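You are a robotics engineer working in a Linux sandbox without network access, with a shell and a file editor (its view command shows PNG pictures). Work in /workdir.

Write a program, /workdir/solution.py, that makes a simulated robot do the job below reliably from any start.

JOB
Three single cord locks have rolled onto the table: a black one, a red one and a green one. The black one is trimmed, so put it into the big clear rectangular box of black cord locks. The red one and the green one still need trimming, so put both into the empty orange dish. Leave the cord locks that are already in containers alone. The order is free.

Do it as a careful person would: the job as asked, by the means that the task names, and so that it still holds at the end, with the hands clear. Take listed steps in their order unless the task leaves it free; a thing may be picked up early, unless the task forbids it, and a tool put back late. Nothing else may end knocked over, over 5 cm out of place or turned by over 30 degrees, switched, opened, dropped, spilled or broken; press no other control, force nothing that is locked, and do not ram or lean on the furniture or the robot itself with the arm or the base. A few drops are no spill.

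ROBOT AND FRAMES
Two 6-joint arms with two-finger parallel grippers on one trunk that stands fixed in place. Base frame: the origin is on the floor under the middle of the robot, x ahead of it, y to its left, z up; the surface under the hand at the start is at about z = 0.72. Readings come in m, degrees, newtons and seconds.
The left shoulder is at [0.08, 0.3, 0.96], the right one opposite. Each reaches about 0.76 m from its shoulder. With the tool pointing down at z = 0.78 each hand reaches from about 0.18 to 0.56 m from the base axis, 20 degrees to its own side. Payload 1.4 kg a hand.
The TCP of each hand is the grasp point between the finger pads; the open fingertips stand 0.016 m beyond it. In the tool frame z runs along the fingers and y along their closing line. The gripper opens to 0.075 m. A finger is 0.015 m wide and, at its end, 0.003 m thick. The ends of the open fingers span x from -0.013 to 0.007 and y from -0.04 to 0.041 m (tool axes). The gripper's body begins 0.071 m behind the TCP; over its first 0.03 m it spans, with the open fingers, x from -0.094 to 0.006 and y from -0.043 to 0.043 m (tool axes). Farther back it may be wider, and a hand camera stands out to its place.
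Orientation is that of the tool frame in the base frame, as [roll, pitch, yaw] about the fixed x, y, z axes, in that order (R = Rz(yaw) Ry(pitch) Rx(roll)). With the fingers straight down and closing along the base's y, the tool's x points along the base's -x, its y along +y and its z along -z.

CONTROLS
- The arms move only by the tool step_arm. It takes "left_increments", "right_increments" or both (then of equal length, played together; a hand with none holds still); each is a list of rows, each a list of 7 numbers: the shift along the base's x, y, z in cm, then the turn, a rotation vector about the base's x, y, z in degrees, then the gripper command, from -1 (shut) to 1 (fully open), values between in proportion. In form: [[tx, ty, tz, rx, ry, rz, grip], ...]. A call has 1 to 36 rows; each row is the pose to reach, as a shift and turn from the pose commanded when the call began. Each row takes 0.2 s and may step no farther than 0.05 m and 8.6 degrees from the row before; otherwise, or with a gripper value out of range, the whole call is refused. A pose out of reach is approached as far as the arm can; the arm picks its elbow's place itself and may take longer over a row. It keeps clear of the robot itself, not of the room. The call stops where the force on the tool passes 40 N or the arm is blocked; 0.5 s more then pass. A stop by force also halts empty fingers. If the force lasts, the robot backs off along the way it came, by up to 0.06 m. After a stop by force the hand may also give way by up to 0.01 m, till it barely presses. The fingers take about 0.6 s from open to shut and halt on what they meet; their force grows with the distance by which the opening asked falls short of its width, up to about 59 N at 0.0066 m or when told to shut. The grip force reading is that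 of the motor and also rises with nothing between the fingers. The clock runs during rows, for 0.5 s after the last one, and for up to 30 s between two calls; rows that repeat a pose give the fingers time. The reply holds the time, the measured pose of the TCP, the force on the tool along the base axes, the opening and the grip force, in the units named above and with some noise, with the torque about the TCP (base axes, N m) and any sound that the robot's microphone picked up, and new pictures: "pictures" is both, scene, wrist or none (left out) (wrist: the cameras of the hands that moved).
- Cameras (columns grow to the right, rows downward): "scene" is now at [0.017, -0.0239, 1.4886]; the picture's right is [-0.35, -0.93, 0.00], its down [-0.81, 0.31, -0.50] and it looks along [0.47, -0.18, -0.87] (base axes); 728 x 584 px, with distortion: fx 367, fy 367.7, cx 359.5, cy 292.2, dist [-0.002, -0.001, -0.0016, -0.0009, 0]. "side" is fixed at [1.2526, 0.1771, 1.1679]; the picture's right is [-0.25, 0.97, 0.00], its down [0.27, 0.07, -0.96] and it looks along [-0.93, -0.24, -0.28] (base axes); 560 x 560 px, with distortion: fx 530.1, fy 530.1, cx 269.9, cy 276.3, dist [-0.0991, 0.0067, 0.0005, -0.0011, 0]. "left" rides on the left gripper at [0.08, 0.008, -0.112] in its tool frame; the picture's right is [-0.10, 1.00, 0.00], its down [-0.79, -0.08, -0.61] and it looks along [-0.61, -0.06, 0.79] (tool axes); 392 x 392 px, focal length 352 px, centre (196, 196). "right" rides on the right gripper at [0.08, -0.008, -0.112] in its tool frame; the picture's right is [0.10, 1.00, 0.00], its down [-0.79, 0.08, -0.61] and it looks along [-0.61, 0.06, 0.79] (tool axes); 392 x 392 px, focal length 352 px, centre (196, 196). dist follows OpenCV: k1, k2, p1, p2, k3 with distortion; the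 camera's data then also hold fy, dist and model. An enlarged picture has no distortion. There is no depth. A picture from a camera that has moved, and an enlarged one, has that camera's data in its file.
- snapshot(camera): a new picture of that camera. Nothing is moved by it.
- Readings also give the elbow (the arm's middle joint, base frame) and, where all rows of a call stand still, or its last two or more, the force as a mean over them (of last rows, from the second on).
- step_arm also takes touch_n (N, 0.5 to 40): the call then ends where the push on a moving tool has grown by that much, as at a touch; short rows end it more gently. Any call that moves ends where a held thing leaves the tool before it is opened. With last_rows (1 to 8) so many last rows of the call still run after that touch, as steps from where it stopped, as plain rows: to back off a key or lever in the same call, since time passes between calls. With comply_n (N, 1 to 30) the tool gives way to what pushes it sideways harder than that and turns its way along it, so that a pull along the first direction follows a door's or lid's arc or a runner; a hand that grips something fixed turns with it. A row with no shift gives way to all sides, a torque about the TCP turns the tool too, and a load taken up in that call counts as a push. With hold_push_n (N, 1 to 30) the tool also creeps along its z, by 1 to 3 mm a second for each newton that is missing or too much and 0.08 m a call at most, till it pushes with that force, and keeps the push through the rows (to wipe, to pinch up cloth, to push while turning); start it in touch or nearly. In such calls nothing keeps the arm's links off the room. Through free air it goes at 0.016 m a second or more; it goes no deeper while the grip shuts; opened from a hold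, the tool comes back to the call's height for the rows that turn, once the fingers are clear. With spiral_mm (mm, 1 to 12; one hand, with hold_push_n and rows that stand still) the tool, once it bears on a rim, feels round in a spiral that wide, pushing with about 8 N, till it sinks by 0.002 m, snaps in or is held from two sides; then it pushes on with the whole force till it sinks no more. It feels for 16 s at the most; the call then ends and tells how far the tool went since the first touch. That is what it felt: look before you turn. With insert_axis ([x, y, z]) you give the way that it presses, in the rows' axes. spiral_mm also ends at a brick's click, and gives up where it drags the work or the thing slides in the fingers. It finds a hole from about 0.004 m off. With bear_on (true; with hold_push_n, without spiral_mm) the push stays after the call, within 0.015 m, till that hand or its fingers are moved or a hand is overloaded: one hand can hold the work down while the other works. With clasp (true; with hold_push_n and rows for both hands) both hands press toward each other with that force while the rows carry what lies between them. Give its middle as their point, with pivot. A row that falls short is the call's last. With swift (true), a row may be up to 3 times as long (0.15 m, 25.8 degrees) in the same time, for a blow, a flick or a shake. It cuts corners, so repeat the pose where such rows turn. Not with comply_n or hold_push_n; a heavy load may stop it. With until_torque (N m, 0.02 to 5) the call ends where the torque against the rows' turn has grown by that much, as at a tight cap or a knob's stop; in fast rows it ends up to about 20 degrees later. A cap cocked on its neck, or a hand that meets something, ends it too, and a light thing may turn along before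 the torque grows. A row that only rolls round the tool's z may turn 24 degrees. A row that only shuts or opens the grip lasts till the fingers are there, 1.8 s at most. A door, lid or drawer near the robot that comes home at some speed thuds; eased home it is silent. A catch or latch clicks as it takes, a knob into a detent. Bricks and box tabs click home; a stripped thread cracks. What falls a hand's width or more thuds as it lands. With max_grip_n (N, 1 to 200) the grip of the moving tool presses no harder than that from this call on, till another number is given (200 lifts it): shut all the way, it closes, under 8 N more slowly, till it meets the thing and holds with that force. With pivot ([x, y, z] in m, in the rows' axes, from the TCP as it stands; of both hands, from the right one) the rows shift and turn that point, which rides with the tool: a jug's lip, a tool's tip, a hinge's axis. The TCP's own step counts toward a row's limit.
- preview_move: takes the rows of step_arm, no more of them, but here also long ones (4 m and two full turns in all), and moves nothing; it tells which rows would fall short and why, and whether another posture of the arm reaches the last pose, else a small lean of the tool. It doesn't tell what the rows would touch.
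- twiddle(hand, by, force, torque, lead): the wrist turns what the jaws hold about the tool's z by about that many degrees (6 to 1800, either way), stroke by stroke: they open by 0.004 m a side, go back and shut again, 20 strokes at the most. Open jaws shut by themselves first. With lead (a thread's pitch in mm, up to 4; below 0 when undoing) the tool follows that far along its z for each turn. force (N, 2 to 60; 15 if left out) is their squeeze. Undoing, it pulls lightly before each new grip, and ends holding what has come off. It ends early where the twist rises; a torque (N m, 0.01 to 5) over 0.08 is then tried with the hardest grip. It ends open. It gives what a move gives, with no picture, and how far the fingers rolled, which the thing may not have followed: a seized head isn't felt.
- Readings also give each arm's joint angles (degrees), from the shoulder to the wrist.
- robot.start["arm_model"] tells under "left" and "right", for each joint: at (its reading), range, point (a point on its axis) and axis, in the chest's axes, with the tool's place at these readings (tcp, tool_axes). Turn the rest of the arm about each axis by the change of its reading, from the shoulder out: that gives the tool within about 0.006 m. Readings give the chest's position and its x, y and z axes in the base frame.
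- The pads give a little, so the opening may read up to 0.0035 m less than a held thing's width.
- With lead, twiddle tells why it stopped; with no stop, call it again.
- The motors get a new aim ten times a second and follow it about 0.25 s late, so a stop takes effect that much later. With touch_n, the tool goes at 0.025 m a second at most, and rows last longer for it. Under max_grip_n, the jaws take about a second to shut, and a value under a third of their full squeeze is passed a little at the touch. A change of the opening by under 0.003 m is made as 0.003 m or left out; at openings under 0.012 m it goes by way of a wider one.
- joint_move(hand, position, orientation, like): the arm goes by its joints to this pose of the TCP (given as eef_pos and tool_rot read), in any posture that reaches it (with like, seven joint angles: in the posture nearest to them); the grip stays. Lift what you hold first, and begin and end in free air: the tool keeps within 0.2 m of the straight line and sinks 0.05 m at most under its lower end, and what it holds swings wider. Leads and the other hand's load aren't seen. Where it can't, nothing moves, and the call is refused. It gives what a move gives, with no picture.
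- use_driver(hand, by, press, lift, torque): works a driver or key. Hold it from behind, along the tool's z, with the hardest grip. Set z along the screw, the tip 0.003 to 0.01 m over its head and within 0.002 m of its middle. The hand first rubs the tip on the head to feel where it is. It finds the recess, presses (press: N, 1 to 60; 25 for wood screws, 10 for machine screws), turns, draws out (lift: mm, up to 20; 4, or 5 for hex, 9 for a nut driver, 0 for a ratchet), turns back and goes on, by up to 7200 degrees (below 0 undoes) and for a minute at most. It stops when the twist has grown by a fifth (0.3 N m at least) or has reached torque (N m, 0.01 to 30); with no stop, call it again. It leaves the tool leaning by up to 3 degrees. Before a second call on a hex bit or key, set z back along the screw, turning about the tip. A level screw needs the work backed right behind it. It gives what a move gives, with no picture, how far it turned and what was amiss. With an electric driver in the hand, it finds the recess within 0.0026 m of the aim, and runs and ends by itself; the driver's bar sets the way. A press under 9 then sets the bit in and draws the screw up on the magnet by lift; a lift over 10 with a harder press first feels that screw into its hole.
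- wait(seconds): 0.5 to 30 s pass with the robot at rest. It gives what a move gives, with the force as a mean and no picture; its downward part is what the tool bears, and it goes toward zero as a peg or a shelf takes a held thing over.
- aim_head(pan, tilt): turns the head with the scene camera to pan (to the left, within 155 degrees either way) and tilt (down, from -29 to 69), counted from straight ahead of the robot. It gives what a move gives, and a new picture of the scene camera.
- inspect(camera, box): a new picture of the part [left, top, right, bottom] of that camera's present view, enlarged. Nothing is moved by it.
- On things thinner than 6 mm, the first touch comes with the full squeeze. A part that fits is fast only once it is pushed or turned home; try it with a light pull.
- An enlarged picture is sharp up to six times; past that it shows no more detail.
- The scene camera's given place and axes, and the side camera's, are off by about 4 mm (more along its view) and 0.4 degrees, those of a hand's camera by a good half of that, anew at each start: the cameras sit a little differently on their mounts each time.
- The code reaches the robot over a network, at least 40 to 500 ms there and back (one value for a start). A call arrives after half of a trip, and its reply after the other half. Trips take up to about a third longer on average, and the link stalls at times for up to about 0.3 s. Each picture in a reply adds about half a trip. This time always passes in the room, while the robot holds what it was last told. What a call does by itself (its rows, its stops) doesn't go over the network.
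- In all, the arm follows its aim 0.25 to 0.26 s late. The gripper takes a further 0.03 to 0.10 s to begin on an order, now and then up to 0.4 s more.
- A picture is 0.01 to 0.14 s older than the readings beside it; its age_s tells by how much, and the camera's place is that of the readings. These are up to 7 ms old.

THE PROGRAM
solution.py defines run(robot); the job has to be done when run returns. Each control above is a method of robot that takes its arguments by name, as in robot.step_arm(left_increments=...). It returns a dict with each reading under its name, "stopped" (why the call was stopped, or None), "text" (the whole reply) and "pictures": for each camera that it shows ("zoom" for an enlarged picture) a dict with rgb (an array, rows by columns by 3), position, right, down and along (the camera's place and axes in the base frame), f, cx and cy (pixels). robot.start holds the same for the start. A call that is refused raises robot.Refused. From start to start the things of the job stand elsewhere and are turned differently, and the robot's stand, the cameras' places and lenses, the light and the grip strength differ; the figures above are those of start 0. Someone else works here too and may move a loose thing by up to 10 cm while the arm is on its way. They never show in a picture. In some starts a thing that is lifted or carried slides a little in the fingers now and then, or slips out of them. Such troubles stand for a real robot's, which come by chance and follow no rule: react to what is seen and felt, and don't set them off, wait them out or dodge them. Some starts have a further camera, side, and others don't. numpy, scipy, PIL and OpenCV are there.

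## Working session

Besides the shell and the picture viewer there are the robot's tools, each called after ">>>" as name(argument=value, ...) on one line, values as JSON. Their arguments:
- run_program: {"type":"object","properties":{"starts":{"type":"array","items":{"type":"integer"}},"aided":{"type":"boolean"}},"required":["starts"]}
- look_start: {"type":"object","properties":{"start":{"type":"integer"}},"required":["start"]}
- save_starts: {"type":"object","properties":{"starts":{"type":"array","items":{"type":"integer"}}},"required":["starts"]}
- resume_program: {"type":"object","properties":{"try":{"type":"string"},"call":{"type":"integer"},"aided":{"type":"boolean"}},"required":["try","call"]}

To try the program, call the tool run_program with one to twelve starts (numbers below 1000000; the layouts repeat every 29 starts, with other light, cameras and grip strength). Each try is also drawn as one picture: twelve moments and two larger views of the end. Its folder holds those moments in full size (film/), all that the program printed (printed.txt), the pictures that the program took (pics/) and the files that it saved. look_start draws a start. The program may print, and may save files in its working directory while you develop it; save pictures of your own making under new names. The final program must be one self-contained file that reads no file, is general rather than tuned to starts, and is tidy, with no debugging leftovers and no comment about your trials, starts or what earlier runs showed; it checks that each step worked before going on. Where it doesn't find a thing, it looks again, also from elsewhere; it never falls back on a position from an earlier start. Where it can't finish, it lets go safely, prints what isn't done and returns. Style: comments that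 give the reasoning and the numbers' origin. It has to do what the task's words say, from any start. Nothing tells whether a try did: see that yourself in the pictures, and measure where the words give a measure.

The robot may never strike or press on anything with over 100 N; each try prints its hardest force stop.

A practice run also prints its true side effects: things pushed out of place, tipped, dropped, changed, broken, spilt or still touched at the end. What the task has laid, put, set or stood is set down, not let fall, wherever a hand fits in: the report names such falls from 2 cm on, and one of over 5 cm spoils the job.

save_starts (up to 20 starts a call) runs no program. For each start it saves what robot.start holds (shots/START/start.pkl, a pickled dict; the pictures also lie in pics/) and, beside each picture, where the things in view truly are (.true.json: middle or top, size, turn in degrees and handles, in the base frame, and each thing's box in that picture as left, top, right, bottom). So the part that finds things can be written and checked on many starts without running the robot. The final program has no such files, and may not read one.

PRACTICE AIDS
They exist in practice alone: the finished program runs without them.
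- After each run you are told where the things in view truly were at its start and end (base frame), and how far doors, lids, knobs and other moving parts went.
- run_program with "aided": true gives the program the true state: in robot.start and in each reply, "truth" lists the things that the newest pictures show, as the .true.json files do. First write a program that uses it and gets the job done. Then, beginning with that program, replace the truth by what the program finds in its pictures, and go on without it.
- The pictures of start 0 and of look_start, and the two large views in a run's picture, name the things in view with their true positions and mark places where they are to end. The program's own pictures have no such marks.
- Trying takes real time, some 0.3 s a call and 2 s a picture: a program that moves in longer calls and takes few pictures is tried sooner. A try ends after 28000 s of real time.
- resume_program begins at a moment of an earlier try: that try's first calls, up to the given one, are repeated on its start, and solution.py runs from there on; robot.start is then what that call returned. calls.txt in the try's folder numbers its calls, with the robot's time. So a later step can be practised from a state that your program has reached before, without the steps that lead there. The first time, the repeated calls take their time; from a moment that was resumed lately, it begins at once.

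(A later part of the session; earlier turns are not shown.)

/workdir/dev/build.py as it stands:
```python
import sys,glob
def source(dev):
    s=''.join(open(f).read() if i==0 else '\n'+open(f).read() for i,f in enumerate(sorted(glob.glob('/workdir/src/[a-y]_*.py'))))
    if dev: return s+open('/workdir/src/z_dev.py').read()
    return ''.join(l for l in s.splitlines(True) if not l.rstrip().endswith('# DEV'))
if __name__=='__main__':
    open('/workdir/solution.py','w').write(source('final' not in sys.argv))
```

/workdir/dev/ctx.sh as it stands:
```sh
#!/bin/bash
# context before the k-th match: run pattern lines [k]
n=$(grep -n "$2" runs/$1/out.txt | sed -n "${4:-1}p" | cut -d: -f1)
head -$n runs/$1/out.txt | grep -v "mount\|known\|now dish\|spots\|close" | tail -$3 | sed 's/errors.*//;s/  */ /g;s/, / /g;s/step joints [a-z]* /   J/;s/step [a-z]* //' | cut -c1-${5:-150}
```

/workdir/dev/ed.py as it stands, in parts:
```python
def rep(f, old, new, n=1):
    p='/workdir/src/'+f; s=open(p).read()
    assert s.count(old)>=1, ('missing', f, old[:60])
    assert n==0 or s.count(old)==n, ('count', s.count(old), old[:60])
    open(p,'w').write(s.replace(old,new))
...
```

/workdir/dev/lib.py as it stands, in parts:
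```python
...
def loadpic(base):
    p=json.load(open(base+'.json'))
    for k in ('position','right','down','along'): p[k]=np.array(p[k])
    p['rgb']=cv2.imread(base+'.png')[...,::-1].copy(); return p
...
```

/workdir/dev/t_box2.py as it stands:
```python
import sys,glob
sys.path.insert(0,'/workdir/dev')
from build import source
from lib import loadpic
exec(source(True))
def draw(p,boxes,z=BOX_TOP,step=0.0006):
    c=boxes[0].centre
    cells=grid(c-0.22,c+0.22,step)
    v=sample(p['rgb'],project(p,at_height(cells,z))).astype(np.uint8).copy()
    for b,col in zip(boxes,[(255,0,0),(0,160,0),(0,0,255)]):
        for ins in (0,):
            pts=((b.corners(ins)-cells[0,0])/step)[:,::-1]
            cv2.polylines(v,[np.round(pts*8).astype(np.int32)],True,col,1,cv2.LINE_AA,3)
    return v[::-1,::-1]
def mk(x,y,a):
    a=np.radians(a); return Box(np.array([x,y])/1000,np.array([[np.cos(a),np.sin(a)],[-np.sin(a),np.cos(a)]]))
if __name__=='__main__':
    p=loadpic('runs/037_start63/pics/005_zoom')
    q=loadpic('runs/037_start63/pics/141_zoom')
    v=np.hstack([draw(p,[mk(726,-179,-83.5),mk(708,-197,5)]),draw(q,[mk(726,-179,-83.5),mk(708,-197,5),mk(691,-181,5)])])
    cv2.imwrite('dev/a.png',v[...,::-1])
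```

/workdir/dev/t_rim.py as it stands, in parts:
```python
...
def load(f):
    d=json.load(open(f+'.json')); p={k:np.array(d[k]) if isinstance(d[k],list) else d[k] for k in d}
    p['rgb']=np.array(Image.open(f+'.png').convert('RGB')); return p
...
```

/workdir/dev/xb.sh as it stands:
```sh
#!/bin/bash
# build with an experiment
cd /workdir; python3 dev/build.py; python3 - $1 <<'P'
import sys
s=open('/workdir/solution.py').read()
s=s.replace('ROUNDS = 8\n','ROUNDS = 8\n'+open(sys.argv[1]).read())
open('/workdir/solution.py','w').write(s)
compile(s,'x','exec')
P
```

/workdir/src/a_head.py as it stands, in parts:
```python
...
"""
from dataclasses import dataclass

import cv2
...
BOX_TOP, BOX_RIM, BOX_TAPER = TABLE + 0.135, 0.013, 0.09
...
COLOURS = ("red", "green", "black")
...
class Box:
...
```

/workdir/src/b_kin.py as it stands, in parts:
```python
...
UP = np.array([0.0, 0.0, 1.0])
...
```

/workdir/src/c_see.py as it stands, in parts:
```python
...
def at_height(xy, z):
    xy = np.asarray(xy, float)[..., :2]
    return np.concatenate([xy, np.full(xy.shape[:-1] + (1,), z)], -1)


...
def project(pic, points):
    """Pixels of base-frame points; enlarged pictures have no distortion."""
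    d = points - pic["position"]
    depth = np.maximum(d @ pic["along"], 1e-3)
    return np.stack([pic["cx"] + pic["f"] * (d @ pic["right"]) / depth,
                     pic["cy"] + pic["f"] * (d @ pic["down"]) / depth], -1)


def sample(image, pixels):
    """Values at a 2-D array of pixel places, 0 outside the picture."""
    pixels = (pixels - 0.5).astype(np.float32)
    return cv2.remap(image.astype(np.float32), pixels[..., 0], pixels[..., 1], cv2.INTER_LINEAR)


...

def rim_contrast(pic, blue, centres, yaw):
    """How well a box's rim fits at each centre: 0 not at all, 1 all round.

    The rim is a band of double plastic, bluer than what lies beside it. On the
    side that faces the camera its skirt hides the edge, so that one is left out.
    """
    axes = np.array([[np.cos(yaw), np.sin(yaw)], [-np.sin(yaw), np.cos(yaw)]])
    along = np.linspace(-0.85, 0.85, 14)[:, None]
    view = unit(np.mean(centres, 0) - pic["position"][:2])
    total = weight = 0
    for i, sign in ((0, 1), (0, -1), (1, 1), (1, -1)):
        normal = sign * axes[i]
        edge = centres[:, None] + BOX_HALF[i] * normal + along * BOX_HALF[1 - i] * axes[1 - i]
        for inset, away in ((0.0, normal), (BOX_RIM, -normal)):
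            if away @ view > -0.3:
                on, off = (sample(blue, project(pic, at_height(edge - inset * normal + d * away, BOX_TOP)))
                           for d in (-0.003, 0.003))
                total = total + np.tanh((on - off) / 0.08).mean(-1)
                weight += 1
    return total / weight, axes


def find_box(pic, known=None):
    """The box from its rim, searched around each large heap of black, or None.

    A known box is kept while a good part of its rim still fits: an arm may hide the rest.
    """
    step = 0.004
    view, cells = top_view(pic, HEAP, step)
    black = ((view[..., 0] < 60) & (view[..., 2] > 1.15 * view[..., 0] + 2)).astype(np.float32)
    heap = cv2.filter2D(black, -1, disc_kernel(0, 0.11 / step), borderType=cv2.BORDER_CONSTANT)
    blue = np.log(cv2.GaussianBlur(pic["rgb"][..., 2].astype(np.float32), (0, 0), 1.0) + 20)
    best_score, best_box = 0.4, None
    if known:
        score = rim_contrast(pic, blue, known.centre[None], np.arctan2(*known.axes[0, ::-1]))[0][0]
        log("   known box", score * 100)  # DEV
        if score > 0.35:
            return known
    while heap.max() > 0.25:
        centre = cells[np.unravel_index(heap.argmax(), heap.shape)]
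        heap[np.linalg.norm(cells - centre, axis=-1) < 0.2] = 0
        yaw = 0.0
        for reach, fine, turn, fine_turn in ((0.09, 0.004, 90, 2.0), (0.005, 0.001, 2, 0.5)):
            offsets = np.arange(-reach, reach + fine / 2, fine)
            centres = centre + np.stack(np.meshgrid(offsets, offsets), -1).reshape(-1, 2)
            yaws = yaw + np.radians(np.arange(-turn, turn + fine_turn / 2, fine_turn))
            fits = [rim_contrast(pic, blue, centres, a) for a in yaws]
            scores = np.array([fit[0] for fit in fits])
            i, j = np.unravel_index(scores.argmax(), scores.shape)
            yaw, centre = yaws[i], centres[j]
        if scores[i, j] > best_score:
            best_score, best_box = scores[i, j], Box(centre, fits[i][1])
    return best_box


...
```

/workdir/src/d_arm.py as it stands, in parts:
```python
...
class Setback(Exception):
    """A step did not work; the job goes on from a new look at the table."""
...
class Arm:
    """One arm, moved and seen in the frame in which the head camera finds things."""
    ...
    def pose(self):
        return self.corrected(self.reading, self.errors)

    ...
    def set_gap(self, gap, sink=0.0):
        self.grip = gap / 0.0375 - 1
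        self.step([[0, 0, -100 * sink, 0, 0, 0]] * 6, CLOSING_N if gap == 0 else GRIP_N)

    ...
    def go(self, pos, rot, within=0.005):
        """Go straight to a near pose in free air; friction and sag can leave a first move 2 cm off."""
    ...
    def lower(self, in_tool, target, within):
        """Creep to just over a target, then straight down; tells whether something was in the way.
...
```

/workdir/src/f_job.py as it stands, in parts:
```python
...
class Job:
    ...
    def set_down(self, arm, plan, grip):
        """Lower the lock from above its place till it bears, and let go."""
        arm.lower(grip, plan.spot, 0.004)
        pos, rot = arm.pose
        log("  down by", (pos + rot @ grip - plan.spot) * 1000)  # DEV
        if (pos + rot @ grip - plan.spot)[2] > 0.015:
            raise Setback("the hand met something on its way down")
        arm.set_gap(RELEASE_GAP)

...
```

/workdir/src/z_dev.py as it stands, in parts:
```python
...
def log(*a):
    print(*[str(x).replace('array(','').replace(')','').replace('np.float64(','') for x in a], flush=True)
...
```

```bash
cd /workdir && cp -r src /tmp/src_bak_038 && cat dev/ed.py && python3 - <<'E'
import sys; sys.path.insert(0,'dev')
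from ed import *
rep('c_see.py','''def rim_contrast(pic, blue, centres, yaw):
    """How well a box's rim fits at each centre: 0 not at all, 1 all round.

    The rim is a band of double plastic, bluer than what lies beside it. On the
    side that faces the camera its skirt hides the edge, so that one is left out.
    """
''','''def rim_contrast(pic, blue, plastic, centres, yaw):
    """How well a box's rim fits at each centre: 0 or less not at all, 1 all round.

    The rim is a band of double plastic, bluer than what lies beside it. On the
    side that faces the camera its skirt hides the edge, so that one is left out.
    """
''')
rep('c_see.py','''                on, off = (sample(blue, project(pic, at_height(edge - inset * normal + d * away, BOX_TOP)))
                           for d in (-0.003, 0.003))
                total = total + np.tanh((on - off) / 0.08).mean(-1)
                weight += 1
    return total / weight, axes
''','''                on, off = (project(pic, at_height(edge - inset * normal + d * away, BOX_TOP)) for d in (-0.0045, 0.0045))
                bluer = np.tanh((sample(blue, on) - sample(blue, off)) / 0.15)
                total = total + np.where(sample(plastic, on) > 0.5, bluer, -1).mean(-1)
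                weight += 1
    return total / weight, axes
''')
rep('c_see.py','''    A known box is kept while a good part of its rim still fits: an arm may hide the rest.
''','''    An arm may hide much of the rim, so a known box gives way only to a far better fit.
''')
rep('c_see.py','''    blue = np.log(cv2.GaussianBlur(pic["rgb"][..., 2].astype(np.float32), (0, 0), 1.0) + 20)
    best_score, best_box = 0.4, None
    if known:
        score = rim_contrast(pic, blue, known.centre[None], np.arctan2(*known.axes[0, ::-1]))[0][0]
        log("   known box", score * 100)  # DEV
        if score > 0.35:
            return known
''','''    r, _, b = np.moveaxis(cv2.GaussianBlur(pic["rgb"].astype(np.float32), (0, 0), 1.0), -1, 0)
    images = np.log(b + 20), (b > 0.6 * r) & (r > 60)  # plastic is neither yellow sheet nor black heap
    best_score, best_box = 0.4, known
    if known:
        score = rim_contrast(pic, *images, known.centre[None], np.arctan2(*known.axes[0, ::-1]))[0][0]
        log("   known box", score * 100)  # DEV
        if score > 0.6:
            return known
        best_score = max(score + 0.3, 0.1)
''')
rep('c_see.py','fits = [rim_contrast(pic, blue, centres, a) for a in yaws]','fits = [rim_contrast(pic, *images, centres, a) for a in yaws]')
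E
cat > dev/t_box6.py <<'E'
import sys,pickle
sys.path.insert(0,'/workdir/dev')
from t_box2 import *
import t_box2
from multiprocessing import Pool
scores=[]
t_box2.log=lambda *a:scores.append(a[1])
S=pickle.load(open('/workdir/dev/boxset.pkl','rb'))
runs={}
for s in S:
    r=s[0].split('/')[3]
    if r>='034': runs.setdefault(r,[]).append(s)
def yaw(b): return np.degrees(np.arctan2(*b.axes[0,::-1]))
def one(r):
    cv2.setNumThreads(1); rng=np.random.default_rng(0)
    out=[]; L=runs[r]; known=find_box(loadpic(L[0][0]))
    out.append('%s first err %s %.1f'%(r,(known.centre-L[0][2])*1000,(yaw(known)-L[0][3]+90)%180-90))
    for s in L[1:]:
        p=loadpic(s[0]); scores.clear(); b=find_box(p,known); sc=scores[0]
        if b is not known: out.append('   JUMP %s %.0f %s'%(s[0][-8:],sc,(b.centre-known.centre)*1000))
        if sc<60:
            a=rng.uniform(0,7); d=rng.uniform(0.04,0.1)*np.array([np.cos(a),np.sin(a)])
            scores.clear(); b=find_box(p,Box(known.centre+d,known.axes))
            out.append('   hidden %s known %.0f moved %.0f -> err %s %.0f'%(s[0][-8:],sc,scores[0],(b.centre-known.centre)*1000,(yaw(b)-yaw(known)+90)%180-90))
    return out
if __name__=='__main__':
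    with Pool(2) as P:
        for o in P.imap(one,sorted(runs)): print('\n'.join(o),flush=True)
E
python3 dev/t_box6.py
```

```text
def rep(f, old, new, n=1):
    p='/workdir/src/'+f; s=open(p).read()
    assert s.count(old)>=1, ('missing', f, old[:60])
    assert n==0 or s.count(old)==n, ('count', s.count(old), old[:60])
    open(p,'w').write(s.replace(old,new))
def cut(f, start, end, new):
    """replace from start up to (not including) end; end None = to the file's end"""
    p='/workdir/src/'+f; s=open(p).read()
    i=s.index(start); j=len(s) if end is None else s.index(end,i+1)
    open(p,'w').write(s[:i]+new+s[j:])
034_start13 first err [-4.4  3.2] 0.5
034_start21 first err [-2.8  0.9] 1.0
   hidden 184_zoom known 28 moved -38 -> err [-14.1 -54.4] 0
   hidden 202_zoom known 42 moved -66 -> err [2.0 0.0] 0
034_start28 first err [-0.3 -1.0] 0.5
034_start8 first err [-2.6 -0.1] 2.0
035_start41 first err [-1.4 -2.5] 0.0
035_start44 first err [-4.1  3.4] -0.5
   hidden 217_zoom known 51 moved -6 -> err [5.0 0.0] 0
035_start48 first err [-4.9  1.7] 0.0
   hidden 190_zoom known 54 moved -18 -> err [2.0 0.0] 0
035_start49 first err [ 0.6 -5.3] -2.0
   hidden 071_zoom known 58 moved -3 -> err [-14.1 -54.4] 0
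   hidden 100_zoom known 59 moved 14 -> err [0.0 2.0] 4
035_start52 first err [-1.6 -0.4] -0.5
   hidden 057_zoom known 55 moved -15 -> err [-4.0  2.0] 0
035_start53 first err [-2.2 -1.5] 0.5
036_start31 first err [-4.2  2.6] 0.0
036_start43 first err [-3.8  1.1] 0.5
036_start45 first err [-3.5  0.1] 0.5
036_start46 first err [-6.3  0.6] 0.5
036_start47 first err [-5.1  1.3] -0.5
   hidden 129_zoom known 49 moved -59 -> err [ 0.0 -1.0] 0
036_start56 first err [-3.7 -0.0] -1.0
037_start58 first err [-3.5  2.5] 0.5
   hidden 203_zoom known 53 moved 12 -> err [-14.1 -54.4] 0
   hidden 224_zoom known 45 moved -51 -> err [-13.0 -15.0] -88
037_start59 first err [-3.2  1.3] 1.0
   hidden 193_zoom known 48 moved -48 -> err [4.0 0.0] 0
037_start61 first err [ 1.2 -5.8] 0.0
   hidden 068_zoom known 49 moved -5 -> err [-14.1 -54.4] 0
   hidden 099_zoom known 29 moved -53 -> err [15.0 19.0] 89
037_start62 first err [-3.5 -5.0] -1.0
   hidden 189_zoom known 53 moved -1 -> err [ 5.0 -3.0] 0
037_start63 first err [ 3.8 -6.5] -1.0
   hidden 121_zoom known 35 moved -0 -> err [5.0 0.0] -1
   hidden 136_zoom known 56 moved -17 -> err [ 4.0 -1.0] -2
   hidden 141_zoom known 32 moved -25 -> err [-15.0  -7.0] -88
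   hidden 144_zoom known 41 moved -24 -> err [-4.0 -1.0] -1
037_start64 first err [-1.2 -2.7] 0.0
   hidden 189_zoom known 42 moved -8 -> err [ -8.0 -19.0] 88
   hidden 209_zoom known 39 moved -15 -> err [1.0 4.0] 0
038_start65 first err [-1.2 -1.0] -0.5
   hidden 178_zoom known 54 moved -2 -> err [5.0 0.0] -1
038_start67 first err [-2.5  1.4] -0.5
038_start68 first err [ 0.3 -0.8] 0.0
   hidden 098_zoom known 52 moved -15 -> err [1.0 2.0] -0
038_start69 first err [-5.7  1.7] 0.5
   hidden 202_zoom known 56 moved -28 -> err [ 3.0 -1.0] 1
038_start80 first err [-4.9 -0.5] 1.0
038_start83 first err [-5.1  5.9] -0.5
   hidden 183_zoom known 57 moved -9 -> err [-1.0  0.0] 1
038_start84 first err [-2.3 -1.0] 0.0
   hidden 132_zoom known 59 moved 0 -> err [0.0 0.0] 0
```

```bash
cd /workdir && cat > exp/drop.py <<'E'
# practice only: let the lock fall part way through two carries, to exercise the recovery
ROUNDS = 10
_follow = Arm.follow
_state = dict(n=0, drops=0, rng=None)
def follow(self, path, pace):
    if _state['rng'] is None:
        _state['rng'] = np.random.default_rng(int(self.robot.start['pictures']['scene']['rgb'].sum()) % 100000)
    rng = _state['rng']
    if self.holds and pace == 0.025 and _state['drops'] < 2 and rng.random() < 0.6:
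        _state['drops'] += 1
        _follow(self, path[:max(2, int(len(path) * rng.uniform(0.15, 0.9)))], pace)
        log('DROP at', self.pose[0] * 1000)
        self.set_gap(0.03); self.set_gap(0.0)
        raise Setback('test drop')
    _follow(self, path, pace)
Arm.follow = follow
E
dev/xb.sh exp/drop.py
```

```text
(no output)
```

>>> run_program(starts=[5,6,12,15], aided=true)

```text
start 5: the program ran to its end; ended at 414 s after 276 calls; force stops 0; side effects: red lock was dropped, not set down; cord lock was let fall 6 cm into its place; picture: runs/039_start5/film.png
truly, at the start (base frame, m): cord lock middle [0.587, 0.103, 0.726], turned 122.0 degrees; storage box middle [0.693, -0.192, 0.788], turned -174.0 degrees; cord lock middle [0.571, 0.031, 0.726], turned 97.0 degrees; plastic dish middle [0.351, -0.039, 0.739], turned -138.0 degrees; cord lock middle [0.518, 0.092, 0.726], turned -45.0 degrees; kitchen scale tare button middle [0.509, -0.57, 0.739], slid to -0.0 (shut 0.0, open 0.002); kitchen scale middle [0.595, -0.515, 0.729], turned -90.0 degrees; red cord lock plunger middle [0.57, 0.038, 0.726], slid to -0.0 (shut 0.0, open 0.003); power lead middle [0.451, 0.361, 0.547]; record key middle [0.512, 0.367, 0.561], slid to -0.0 (shut 0.0, open 0.001); power bank plug middle [0.377, 0.406, 0.548], turned 136.0 degrees; recorder plug middle [0.543, 0.34, 0.55], turned 156.0 degrees; carrying loop middle [0.44, 0.4, 0.535]; recorder fan middle [0.54, 0.384, 0.553], turned to 0.0 degrees (shut 0.0, open 360.0); data recorder middle [0.548, 0.383, 0.54], turned 156.0 degrees; power bank middle [0.424, 0.471, 0.54], turned 136.0 degrees
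truly, at the end (base frame, m): cord lock middle [0.707, -0.176, 0.757], turned 175.0 degrees; storage box middle [0.693, -0.192, 0.788], turned -174.0 degrees; cord lock middle [0.346, -0.07, 0.731], turned 73.0 degrees; plastic dish middle [0.351, -0.039, 0.739], turned -138.0 degrees; cord lock middle [0.362, -0.02, 0.73], turned -109.0 degrees; kitchen scale tare button middle [0.509, -0.57, 0.739], slid to -0.0 (shut 0.0, open 0.002); kitchen scale middle [0.595, -0.515, 0.729], turned -90.0 degrees; sanding block middle [0.55, -0.665, 0.735], turned -178.0 degrees; power bank plug middle [0.377, 0.406, 0.548], turned 136.0 degrees; power bank middle [0.424, 0.471, 0.54], turned 136.0 degrees; rubber stamp middle [0.525, -0.745, 0.759], turned -180.0 degrees; power lead middle [0.451, 0.361, 0.547]; carrying loop middle [0.44, 0.4, 0.535]; record key middle [0.512, 0.367, 0.561], slid to -0.0 (shut 0.0, open 0.001); recorder fan middle [0.54, 0.384, 0.553], turned to 0.0 degrees (shut 0.0, open 360.0); recorder plug middle [0.543, 0.34, 0.55], turned 156.0 degrees
truly, parts that move: kitchen scale tare button slides from 0 (shut) to 2 (open) mm: -0 at the start, -0 to -0 on the way, -0 at the end; red cord lock plunger slides from 0 (shut) to 3 (open) mm: -0 at the start, -0 to -0 on the way, -0 at the end; record key slides from 0 (shut) to 1 (open) mm: -0 at the start, -0 to -0 on the way, -0 at the end; recorder fan turns from 0 (shut) to 360 (open) degrees: 0 at the start, 0 to 0 on the way, 0 at the end; green cord lock plunger slides from 0 (shut) to 3 (open) mm: -0 at the start, -0 to -0 on the way, -0 at the end; black cord lock plunger slides from 0 (shut) to 3 (open) mm: -0 at the start, -0 to -0 on the way, -0 at the end
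Setback: test drop
Setback: test drop
Setback: the left arm stopped: stopped in row 1 (left hand): the held thing left the tool; the commanded pose is now the measured one
Done: the black cord lock is in the box, the red and the green one are in the dish.

start 6: the program ran to its end; ended at 434 s after 253 calls; force stops 0; side effects: none; picture: runs/039_start6/film.png
truly, at the start (base frame, m): cord lock middle [0.614, 0.089, 0.726], turned -122.0 degrees; storage box middle [0.614, -0.121, 0.788], turned -78.0 degrees; cord lock middle [0.581, 0.19, 0.726], turned 50.0 degrees; plastic dish middle [0.294, -0.044, 0.739], turned 8.0 degrees; cord lock middle [0.406, 0.199, 0.726], turned 9.0 degrees; green cord lock plunger middle [0.413, 0.2, 0.726], slid to -0.0 (shut 0.0, open 0.003); red cord lock plunger middle [0.586, 0.196, 0.726], slid to -0.0 (shut 0.0, open 0.003); power lead middle [0.451, 0.311, 0.547]; power bank plug middle [0.377, 0.356, 0.548], turned 136.0 degrees; record key middle [0.512, 0.317, 0.561], slid to -0.0 (shut 0.0, open 0.001); carrying loop middle [0.44, 0.35, 0.535]; recorder fan middle [0.54, 0.334, 0.553], turned to 0.0 degrees (shut 0.0, open 360.0); kitchen scale middle [0.595, -0.565, 0.729], turned -90.0 degrees; recorder plug middle [0.543, 0.29, 0.55], turned 156.0 degrees; power bank middle [0.424, 0.421, 0.54], turned 136.0 degrees; data recorder middle [0.548, 0.333, 0.54], turned 156.0 degrees
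truly, at the end (base frame, m): cord lock middle [0.588, -0.103, 0.757], turned -94.0 degrees; storage box middle [0.614, -0.121, 0.788], turned -78.0 degrees; cord lock middle [0.276, -0.027, 0.73], turned -37.0 degrees; plastic dish middle [0.296, -0.043, 0.739], turned 8.0 degrees; cord lock middle [0.292, -0.067, 0.73], turned 36.0 degrees; kitchen scale middle [0.595, -0.565, 0.729], turned -90.0 degrees; sanding block middle [0.55, -0.715, 0.735], turned -178.0 degrees; power bank plug middle [0.377, 0.356, 0.548], turned 136.0 degrees; power bank middle [0.424, 0.421, 0.54], turned 136.0 degrees; carrying loop middle [0.44, 0.35, 0.535]; power lead middle [0.451, 0.311, 0.547]; record key middle [0.512, 0.317, 0.561], slid to -0.0 (shut 0.0, open 0.001); rubber stamp middle [0.525, -0.795, 0.759], turned -180.0 degrees; recorder fan middle [0.54, 0.334, 0.553], turned to 0.0 degrees (shut 0.0, open 360.0); green cord lock plunger middle [0.298, -0.063, 0.73], slid to -0.0 (shut 0.0, open 0.003); data recorder middle [0.548, 0.333, 0.54], turned 156.0 degrees
truly, parts that move: green cord lock plunger slides from 0 (shut) to 3 (open) mm: -0 at the start, -0 to 2.6 on the way, -0 at the end; red cord lock plunger slides from 0 (shut) to 3 (open) mm: -0 at the start, -0 to -0 on the way, -0 at the end; record key slides from 0 (shut) to 1 (open) mm: -0 at the start, -0 to -0 on the way, -0 at the end; recorder fan turns from 0 (shut) to 360 (open) degrees: 0 at the start, 0 to 0 on the way, 0 at the end; kitchen scale tare button slides from 0 (shut) to 2 (open) mm: -0 at the start, -0 to -0 on the way, -0 at the end; black cord lock plunger slides from 0 (shut) to 3 (open) mm: -0 at the start, -0 to -0 on the way, -0 at the end
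Setback: test drop
Done: the black cord lock is in the box, the red and the green one are in the dish.

start 12: the program ran to its end; ended at 322 s after 183 calls; force stops 0; side effects: cord lock was let fall 5 cm into its place; picture: runs/039_start12/film.png
truly, at the start (base frame, m): cord lock middle [0.502, 0.15, 0.726], turned 168.0 degrees; storage box middle [0.623, -0.055, 0.788], turned -174.0 degrees; cord lock middle [0.507, 0.272, 0.726], turned -57.0 degrees; plastic dish middle [0.317, 0.09, 0.739], turned 174.0 degrees; cord lock middle [0.403, 0.246, 0.726], turned 34.0 degrees; green cord lock plunger middle [0.409, 0.25, 0.726], slid to -0.0 (shut 0.0, open 0.003); red cord lock plunger middle [0.511, 0.266, 0.726], slid to -0.0 (shut 0.0, open 0.003); black cord lock plunger middle [0.495, 0.152, 0.726], slid to -0.0 (shut 0.0, open 0.003); kitchen scale tare button middle [0.509, -0.57, 0.739], slid to -0.0 (shut 0.0, open 0.002); kitchen scale middle [0.595, -0.515, 0.729], turned -90.0 degrees; power lead middle [0.451, 0.361, 0.547]; record key middle [0.512, 0.367, 0.561], slid to -0.0 (shut 0.0, open 0.001); power bank plug middle [0.377, 0.406, 0.548], turned 136.0 degrees; carrying loop middle [0.44, 0.4, 0.535]; recorder plug middle [0.543, 0.34, 0.55], turned 156.0 degrees; recorder fan middle [0.54, 0.384, 0.553], turned to 0.0 degrees (shut 0.0, open 360.0)
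truly, at the end (base frame, m): cord lock middle [0.635, -0.064, 0.758], turned -75.0 degrees; storage box middle [0.623, -0.055, 0.788], turned -174.0 degrees; cord lock middle [0.321, 0.115, 0.73], turned -104.0 degrees; plastic dish middle [0.322, 0.09, 0.739], turned 173.0 degrees; cord lock middle [0.328, 0.076, 0.732], turned 116.0 degrees; kitchen scale tare button middle [0.509, -0.57, 0.739], slid to -0.0 (shut 0.0, open 0.002); kitchen scale middle [0.595, -0.515, 0.729], turned -90.0 degrees; sanding block middle [0.55, -0.665, 0.735], turned -178.0 degrees; power bank plug middle [0.377, 0.406, 0.548], turned 136.0 degrees; rubber stamp middle [0.525, -0.745, 0.759], turned -180.0 degrees; power bank middle [0.424, 0.471, 0.54], turned 136.0 degrees; power lead middle [0.451, 0.361, 0.547]; red cord lock plunger middle [0.319, 0.108, 0.73], slid to -0.0 (shut 0.0, open 0.003); carrying loop middle [0.44, 0.4, 0.535]; record key middle [0.512, 0.367, 0.561], slid to -0.0 (shut 0.0, open 0.001); recorder fan middle [0.54, 0.384, 0.553], turned to 0.0 degrees (shut 0.0, open 360.0)
truly, parts that move: green cord lock plunger slides from 0 (shut) to 3 (open) mm: -0 at the start, -0 to -0 on the way, -0 at the end; red cord lock plunger slides from 0 (shut) to 3 (open) mm: -0 at the start, -0 to -0 on the way, -0 at the end; black cord lock plunger slides from 0 (shut) to 3 (open) mm: -0 at the start, -0 to -0 on the way, -0 at the end; kitchen scale tare button slides from 0 (shut) to 2 (open) mm: -0 at the start, -0 to -0 on the way, -0 at the end; record key slides from 0 (shut) to 1 (open) mm: -0 at the start, -0 to -0 on the way, -0 at the end; recorder fan turns from 0 (shut) to 360 (open) degrees: 0 at the start, 0 to 0 on the way, 0 at the end; power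 bank key slides from 0 (shut) to 1 (open) mm: -0 at the start, -0 to -0 on the way, -0 at the end
Setback: test drop
Setback: test drop
Done: the black cord lock is in the box, the red and the green one are in the dish.

start 15: the program ran to its end; ended at 414 s after 262 calls; force stops 0; side effects: none; picture: runs/039_start15/film.png
truly, at the start (base frame, m): cord lock middle [0.585, 0.136, 0.726], turned -111.0 degrees; storage box middle [0.593, -0.164, 0.788], turned 78.0 degrees; cord lock middle [0.498, 0.197, 0.726], turned 44.0 degrees; plastic dish middle [0.288, -0.005, 0.739], turned 96.0 degrees; cord lock middle [0.47, 0.074, 0.726], turned -80.0 degrees; red cord lock plunger middle [0.503, 0.202, 0.726], slid to -0.0 (shut 0.0, open 0.003); power bank key middle [0.369, 0.394, 0.561], slid to -0.0 (shut 0.0, open 0.001); power bank plug middle [0.377, 0.356, 0.548], turned 136.0 degrees; power lead middle [0.451, 0.311, 0.547]; record key middle [0.512, 0.317, 0.561], slid to -0.0 (shut 0.0, open 0.001); carrying loop middle [0.44, 0.35, 0.535]; kitchen scale middle [0.595, -0.565, 0.729], turned -90.0 degrees; kitchen scale tare button middle [0.509, -0.62, 0.739], slid to -0.0 (shut 0.0, open 0.002); recorder fan middle [0.54, 0.334, 0.553], turned to 0.0 degrees (shut 0.0, open 360.0); recorder plug middle [0.543, 0.29, 0.55], turned 156.0 degrees; power bank middle [0.424, 0.421, 0.54], turned 136.0 degrees
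truly, at the end (base frame, m): cord lock middle [0.542, -0.189, 0.762], turned -105.0 degrees; storage box middle [0.593, -0.164, 0.788], turned 78.0 degrees; cord lock middle [0.269, 0.015, 0.73], turned -34.0 degrees; plastic dish middle [0.283, -0.006, 0.739], turned 96.0 degrees; cord lock middle [0.295, -0.023, 0.732], turned 90.0 degrees; kitchen scale tare button middle [0.509, -0.62, 0.739], slid to -0.0 (shut 0.0, open 0.002); kitchen scale middle [0.595, -0.565, 0.729], turned -90.0 degrees; power bank key middle [0.369, 0.394, 0.561], slid to -0.0 (shut 0.0, open 0.001); power bank plug middle [0.377, 0.356, 0.548], turned 136.0 degrees; power bank middle [0.424, 0.421, 0.54], turned 136.0 degrees; sanding block middle [0.55, -0.715, 0.735], turned -178.0 degrees; carrying loop middle [0.44, 0.35, 0.535]; power lead middle [0.451, 0.311, 0.547]; record key middle [0.512, 0.317, 0.561], slid to -0.0 (shut 0.0, open 0.001); recorder fan middle [0.54, 0.334, 0.553], turned to 0.0 degrees (shut 0.0, open 360.0); rubber stamp middle [0.525, -0.795, 0.759], turned -180.0 degrees
truly, parts that move: red cord lock plunger slides from 0 (shut) to 3 (open) mm: -0 at the start, -0 to -0 on the way, -0 at the end; power bank key slides from 0 (shut) to 1 (open) mm: -0 at the start, -0 to -0 on the way, -0 at the end; record key slides from 0 (shut) to 1 (open) mm: -0 at the start, -0 to -0 on the way, -0 at the end; kitchen scale tare button slides from 0 (shut) to 2 (open) mm: -0 at the start, -0 to -0 on the way, -0 at the end; recorder fan turns from 0 (shut) to 360 (open) degrees: 0 at the start, 0 to 0 on the way, 0 at the end; black cord lock plunger slides from 0 (shut) to 3 (open) mm: -0 at the start, -0 to -0 on the way, -0 at the end; green cord lock plunger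 slides from 0 (shut) to 3 (open) mm: -0 at the start, -0 to -0 on the way, -0 at the end
Setback: test drop
Setback: test drop
Done: the black cord lock is in the box, the red and the green one are in the dish.
```

```bash
cd /workdir && grep -n "DROP\|Setback\|survey\|options\|grasp \|miss" runs/039_start5/out.txt | sed 's/survey dish.*\] [-0-9.]* \[(/survey (/; s/ q \[.*//' | cut -c1-170; dev/ctx.sh 039_start5 "Setback: the left" 22
```

```text
16:survey ('black', [581.4, 103.8, 726.4], 124.0, ('green', [512.1,  92.7, 726.4], 312.0, ('red', [565.5,  31.3, 726.4], 96.0] {'green', 'red', 'black'}
17:options green [(0.9, 'left', 'to_dish', (3.4, 'right', 'to_dish']
19: grasp left cost 0.0 spot [512.1  92.7 726.4] az -30 lean 5 incl 0 beyond -13.9 clear 57.9
31: grasp left cost 0.1 spot [512.1  92.7 726.4] az -30 lean 10 incl 0 beyond -28.5 clear 62.9
45:  miss [  1.3   0.7 -13.2] False
59:  miss [0.4 2.2 0.9] False
70:DROP at [431.0  42.3 811.3]
73:Setback: test drop
90:survey ('black', [581.4, 103.7, 726.4], 124.0, ('green', [487.5, -53.9, 726.4], 272.0, ('red', [565.5,  31.3, 726.4], 96.0] {'green', 'red', 'black'}
91:options black [(2.0, 'left', 'to_table', (4.3, 'right', 'to_box', (inf, 'left', 'to_box']
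93: grasp left cost 0.3 spot [581.4 103.7 726.4] az -38 lean 20 incl 0 beyond -19.3 clear 66.3
105: grasp left cost 0.2 spot [581.4 103.7 726.4] az -38 lean 20 incl 0 beyond -15.4 clear 66.3
119:  miss [  2.8   1.0 -10.1] False
129:  miss [2.0 1.7 0.3] False
176:survey ('black', [499.3,  19.2, 726.4], 200.0, ('green', [487.5, -53.9, 726.4], 272.0, ('red', [565.5,  31.3, 726.4], 96.0] {'green', 'red', 'black'}
177:options black [(0.7, 'right', 'to_box', (5.3, 'left', 'to_table', (inf, 'left', 'to_box']
179: grasp right cost 0.3 spot [499.3  19.2 726.4] az 30 lean 15 incl 0 beyond -12.3 clear 27.7
191: grasp right cost 0.2 spot [499.3  19.2 726.4] az 22 lean 20 incl 0 beyond -15.9 clear 30.4
205:  miss [ -1.3  -0.4 -12.1] False
217:  miss [-0.2  1.1 -0.0] False
274:survey ('green', [487.1, -53.9, 726.4], 272.0, ('red', [565.5,  31.3, 726.4], 96.0] {'green', 'red'}
275:options red [(1.4, 'left', 'to_dish', (10.1, 'right', 'to_dish']
277: grasp left cost 0.8 spot [565.5  31.3 726.4] az -68 lean 30 incl 0 beyond -23.1 clear 32.5
289: grasp left cost 0.5 spot [565.5  31.3 726.4] az -68 lean 30 incl 0 beyond -25.0 clear 32.5
303:  miss [  1.6   0.4 -14.2] False
315:  miss [0.7 1.8 0.6] False
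326:DROP at [384.8  -5.9 811.8]
329:Setback: test drop
342:survey ('red', [340.4, -70.4, 730.4], 80.0, ('green', [487.4, -53.8, 726.4], 272.0] {'green'}
343:options green [(7.5, 'left', 'to_dish', (10.2, 'right', 'to_dish']
345: grasp left cost 5.9 spot [487.4 -53.8 726.4] az 75 lean -30 incl 0 beyond -26.0 clear 8.2
357: grasp left cost 5.2 spot [487.4 -53.8 726.4] az 75 lean -30 incl 0 beyond -26.3 clear 8.2
373:  miss [  0.4   0.7 -11.7] False
392:  miss [ 0.7  0.9 -0.9] True
458:Setback: the left arm stopped: stopped in row 1 (left hand): the held thing left the tool; the commanded pose is now the measured one
476:survey ('red', [340.4, -71.2, 730.4], 80.0, ('green', [481.1, -60.4, 726.4], 260.0] {'green'}
477:options green [(9.2, 'left', 'to_dish', (14.1, 'right', 'to_dish']
479: grasp left cost 7.6 spot [481.1 -60.4 726.4] az 75 lean -30 incl 0 beyond -31.0 clear 4.7
491: grasp left cost 6.9 spot [481.1 -60.4 726.4] az 75 lean -30 incl 0 beyond -30.8 clear 4.7
507:  miss [  1.4  -0.2 -14.5] False
517:  miss [ 2.8 -1.2  0.6] False
533:  miss [ 3.8 -2.2 -0.2] False
551:  miss [ 1.9 -1.8  1.1] False
602:survey ('green', [356.0, -19.9, 730.4], 256.0, ('red', [340.3, -71.3, 730.4], 80.0] set(
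 go left by [ -0.2 -2.1 -127.7]
 13 [488.1 -58.8 767.7] gap 0.0128 12.6 F [-2.5 1.8 2.1] el 53.8 
    J13 [-0.11 -9.35 -11.27 20.1 -0.39 0.23] [-0.5 0.0 -0.17 0.1 0.0 0.1] [-0.37 -9.03 -11.69 20.29 -0.21 0.02] [-0.25 -0.6 -0.07 0.05 -0.05 0.05]
 1 [487.4 -58.4 760.4] gap 0.0128 12.9 F [-0.6 -0.6 0.7] el 53.8 
    J1 [0.0 -0.55 0.0 0.58 0.16 0.0] [0.0 0.0 0.0 0.0 0.1 0.0] [-0.01 -0.76 -0.15 0.72 0.06 -0.02] [-0.25 -0.6 -0.07 0.05 0.05 0.05]
 1 [487.8 -58.1 756.7] gap 0.0128 13.3 F [-7.1 4.3 2.2] el 53.7 
    J1 [0.0 -0.54 0.0 0.67 0.23 0.0] [0.0 0.0 0.0 0.0 0.0 0.0] [0.05 -0.56 0.26 0.22 -0.02 -0.01] [-0.25 -0.6 -0.07 0.05 0.05 0.05]
 1 [489.1 -58.7 753.9] gap 0.0128 13.1 F [-2.3 1.6 1.6] el 53.7 
    J1 [0.0 -0.54 -0.0 0.71 0.22 0.0] [0.0 0.0 -0.0 0.0 0.0 0.0] [0.01 -0.3 -0.15 0.91 0.01 -0.02] [-0.25 -0.6 -0.07 0.05 0.05 0.05]
 1 [487.0 -58.4 747.7] gap 0.0128 12.9 F [-4.9 2.6 0.8] el 53.7 
    J1 [0.0 -0.53 0.0 0.57 0.26 0.0] [0.0 0.0 0.0 0.0 0.0 0.0] [-0.09 -0.77 0.2 0.02 0.07 0.16] [-0.25 -0.6 -0.07 0.05 0.05 0.05]
 1 [491.9 -59.2 744.2] gap 0.0128 13.0 F [-6.7 3.7 2.3] el 53.4 
    J1 [0.0 -0.37 0.0 0.87 0.69 0.0] [0.0 0.0 0.0 0.0 0.0 0.0] [0.07 -0.45 0.04 1.65 0.41 -0.1] [-0.25 -0.6 -0.07 0.05 0.05 0.05]
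 1 [493.0 -59.4 742.5] gap 0.0128 12.8 F [-1.6 0.4 2.6] el 53.4 
    J1 [-0.0 -0.59 -0.0 0.64 -0.0 0.0] [-0.0 0.0 -0.0 0.0 -0.0 0.0] [0.02 -0.25 0.08 0.43 0.06 -0.0] [-0.25 -0.6 -0.07 0.05 0.05 0.05]
 1 [492.2 -59.8 738.6] gap 0.0128 13.3 F [0.9 1.4 1.1] el 53.9 
    J1 [-0.0 -0.59 0.0 0.38 -0.14 -0.0] [-0.0 0.0 0.0 0.0 -0.1 -0.0] [-0.08 -0.28 -0.38 0.76 0.02 -0.03] [-0.25 -0.6 -0.07 0.05 -0.05 0.05]
 1 [491.9 -59.0 737.2] gap 0.0128 13.1 F [-12.1 6.4 4.8] el 53.6 
    J1 [0.0 -0.1 0.0 -0.04 0.15 0.0] [0.0 0.0 0.0 -0.05 0.1 0.0] [0.06 -0.34 0.45 -0.5 0.01 0.04] [-0.25 -0.6 -0.07 -0.0 0.05 0.05]
 down by [ 1.7 -1.3 -0.1]
 6 [492.7 -59.2 738.4] gap 0.0238 0.0 F [-0.2 0.1 0.5] el 53.6 
Setback: the left arm stopped: stopped in row 1 (left hand): the held thing left the tool; the commanded pose is now the measured one
```

```bash
cd /workdir && sed -n 393,436p runs/039_start5/out.txt | grep -v "step joints\|mount" | cut -c1-200
```

```text
   step left 6 [490.6 -57.8 737.2] gap 0.0151 6.4 F [-5.2, 2.2, 1.5] el 52.2 
   known box 90.92137
  now dish [0.0 0.0] box [0.0 0.0]
 dish cost 1.5 spot [359.6 -24.4 730.4] az 45 lean 0 incl 0 beyond -91.7 clear 21.4 q [-42.0  37.0 -70.0 -57.0   0.0 -87.0]
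  travel left height 898.2617428818215 clear 36.92300301671888
   go left by [ -2.2   1.1 157.3]
   step left 16 [484.4 -55.1 888.4] gap 0.0148 10.0 F [0.3, 1.2, -1.5] el 42.6 
   step left 10 [362.8 -38.1 900.5] gap 0.0148 8.9 F [8.2, -7.1, 1.3] el 68.5 
   go left by [  -2.0    1.1 -108.7]
   step left 12 [360.8 -36.8 794.0] gap 0.0148 9.4 F [0.0, -0.1, 1.8] el 82.1 
   known box 77.139336
  now dish [-2.0  0.0] box [0.0 0.0]
   step left 1 [361.7 -37.4 789.7] gap 0.0148 9.5 F [0.2, 0.4, 1.9] el 82.2 
   step left 1 [360.6 -37.2 784.5] gap 0.0148 9.2 F [1.1, -0.3, 1.6] el 82.7 
   step left 1 [358.7 -35.0 776.7] gap 0.0148 9.0 F [-1.2, 1.5, 0.8] el 82.7 
   step left 1 [358.6 -35.1 772.0] gap 0.0148 9.4 F [-3.1, 3.2, 0.3] el 82.7 
   step left 1 [358.9 -35.7 767.4] gap 0.0148 9.1 F [-5.2, 6.6, 1.4] el 82.7 
   step left 1 [359.4 -36.2 763.2] gap 0.0148 9.3 F [-4.8, 5.0, 1.8] el 82.7 
   step left 1 [361.0 -36.7 756.9] gap 0.0148 9.6 F [1.4, -1.3, -0.2] el 82.4 
   step left 1 [362.0 -38.6 754.3] gap 0.0148 9.4 F [-2.2, 2.7, 1.9] el 82.4 
   step left 1 [363.3 -40.0 750.2] gap 0.0148 9.6 F [0.6, -1.3, 1.0] el 82.4 
   step left 1 [362.3 -37.8 746.2] gap 0.0148 9.1 F [-1.0, 0.7, 2.3] el 82.5 
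   step left 1 [362.3 -38.2 745.5] gap 0.0148 8.7 F [-2.4, 3.5, 4.4] el 82.5 
   step left 1 [362.6 -38.5 741.6] gap 0.0128 13.1 F [0.5, -0.8, -0.4] el 82.4 stopped in row 1 (left hand: the held thing left the tool; the commanded pose is now the measured one
  travel left height 895.0000000000003 clear 34.71330068648918
   go left by [  0.0   0.0 151.7]
   step left 15 [363.9 -38.8 892.8] gap 0.0128 12.9 F [-0.6, 0.8, -1.9] el 67.1 
   step left 10 [488.8 -54.6 894.8] gap 0.0128 12.5 F [-10.5, 4.0, -0.7] el 42.2 
```

```bash
cd /workdir && python3 - <<'E'
import glob,re,numpy as np
D={'dish':[],'relay':[],'box':[]}
for r in sorted(glob.glob('runs/03[5-9]*')):
    kind=None; L=open(r+'/out.txt').read().split('\n')
    for i,l in enumerate(L):
        m=re.match(r' (dish|relay|box) cost',l)
        if m: kind=m.group(1)
        m=re.match(r'  down by \[(.*)\]',l)
        if m:
            F=[float(re.search(r'F \[.*, (.*)\] el',x).group(1)) for x in L[i-8:i] if ' F [' in x]
            backed='step joints' not in L[i-1]
            D[kind].append((float(m.group(1).split()[2]),max(F),backed))
for k,v in D.items():
    v=np.array(v); print(k,len(v),'z',np.percentile(v[:,0],[0,10,50,90,100]),'F',np.percentile(v[:,1],[10,50,90,100]),'touched',v[:,2].mean())
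E
```

```text
dish 57 z [-0.7  -0.24  1.3   4.6   7.6 ] F [2.2  4.2  6.14 7.7 ] touched 0.5964912280701754
relay 20 z [-0.1   0.47  1.1   2.23  5.  ] F [2.37 3.25 4.66 5.3 ] touched 0.55
box 29 z [-2.2  -1.72 -0.2   0.62  3.7 ] F [1.92 2.8  3.8  4.  ] touched 0.1724137931034483
```

```bash
cd /workdir && python3 - <<'E'
import sys; sys.path.insert(0,'dev')
from ed import *
rep('a_head.py','from dataclasses import dataclass\n','from contextlib import suppress\nfrom dataclasses import dataclass\n')
rep('f_job.py','''        """Lower the lock from above its place till it bears, and let go."""
        arm.lower(grip, plan.spot, 0.004)
''','''        """Lower the lock from above its place till it all but bears, and let go."""
        with suppress(Setback):  # a lock that turns in the pads as it lands stops the call; the height decides
            arm.lower(grip, plan.spot + 0.002 * UP, 0.004)
''')
rep('c_see.py','best_score = max(score + 0.3, 0.1)','best_score = max(score + 0.3, 0.2)')
E
cat > exp/blind.py <<'E'
# practice only: hide one lock from the head until it has been taken, to exercise the search from the hand
ROUNDS = 7
_find = Job.find_locks
_pick = Job.pick
_state = dict(colour=None, taken=False)
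def find_locks(self, pic, zoom, wanted, by_head):
    if _state['colour'] is None:
        _state['colour'] = COLOURS[int(self.robot.start['pictures']['scene']['rgb'].sum()) % 3]
        log('BLIND', _state['colour'])
    if by_head and not _state['taken']:
        wanted = wanted - {_state['colour']}
    _find(self, pic, zoom, wanted, by_head)
def pick(self, arm, lock):
    out = _pick(self, arm, lock)
    if lock.colour == _state['colour']: _state['taken'] = True
    return out
Job.find_locks, Job.pick = find_locks, pick
E
dev/xb.sh exp/blind.py
```

```text
(no output)
```

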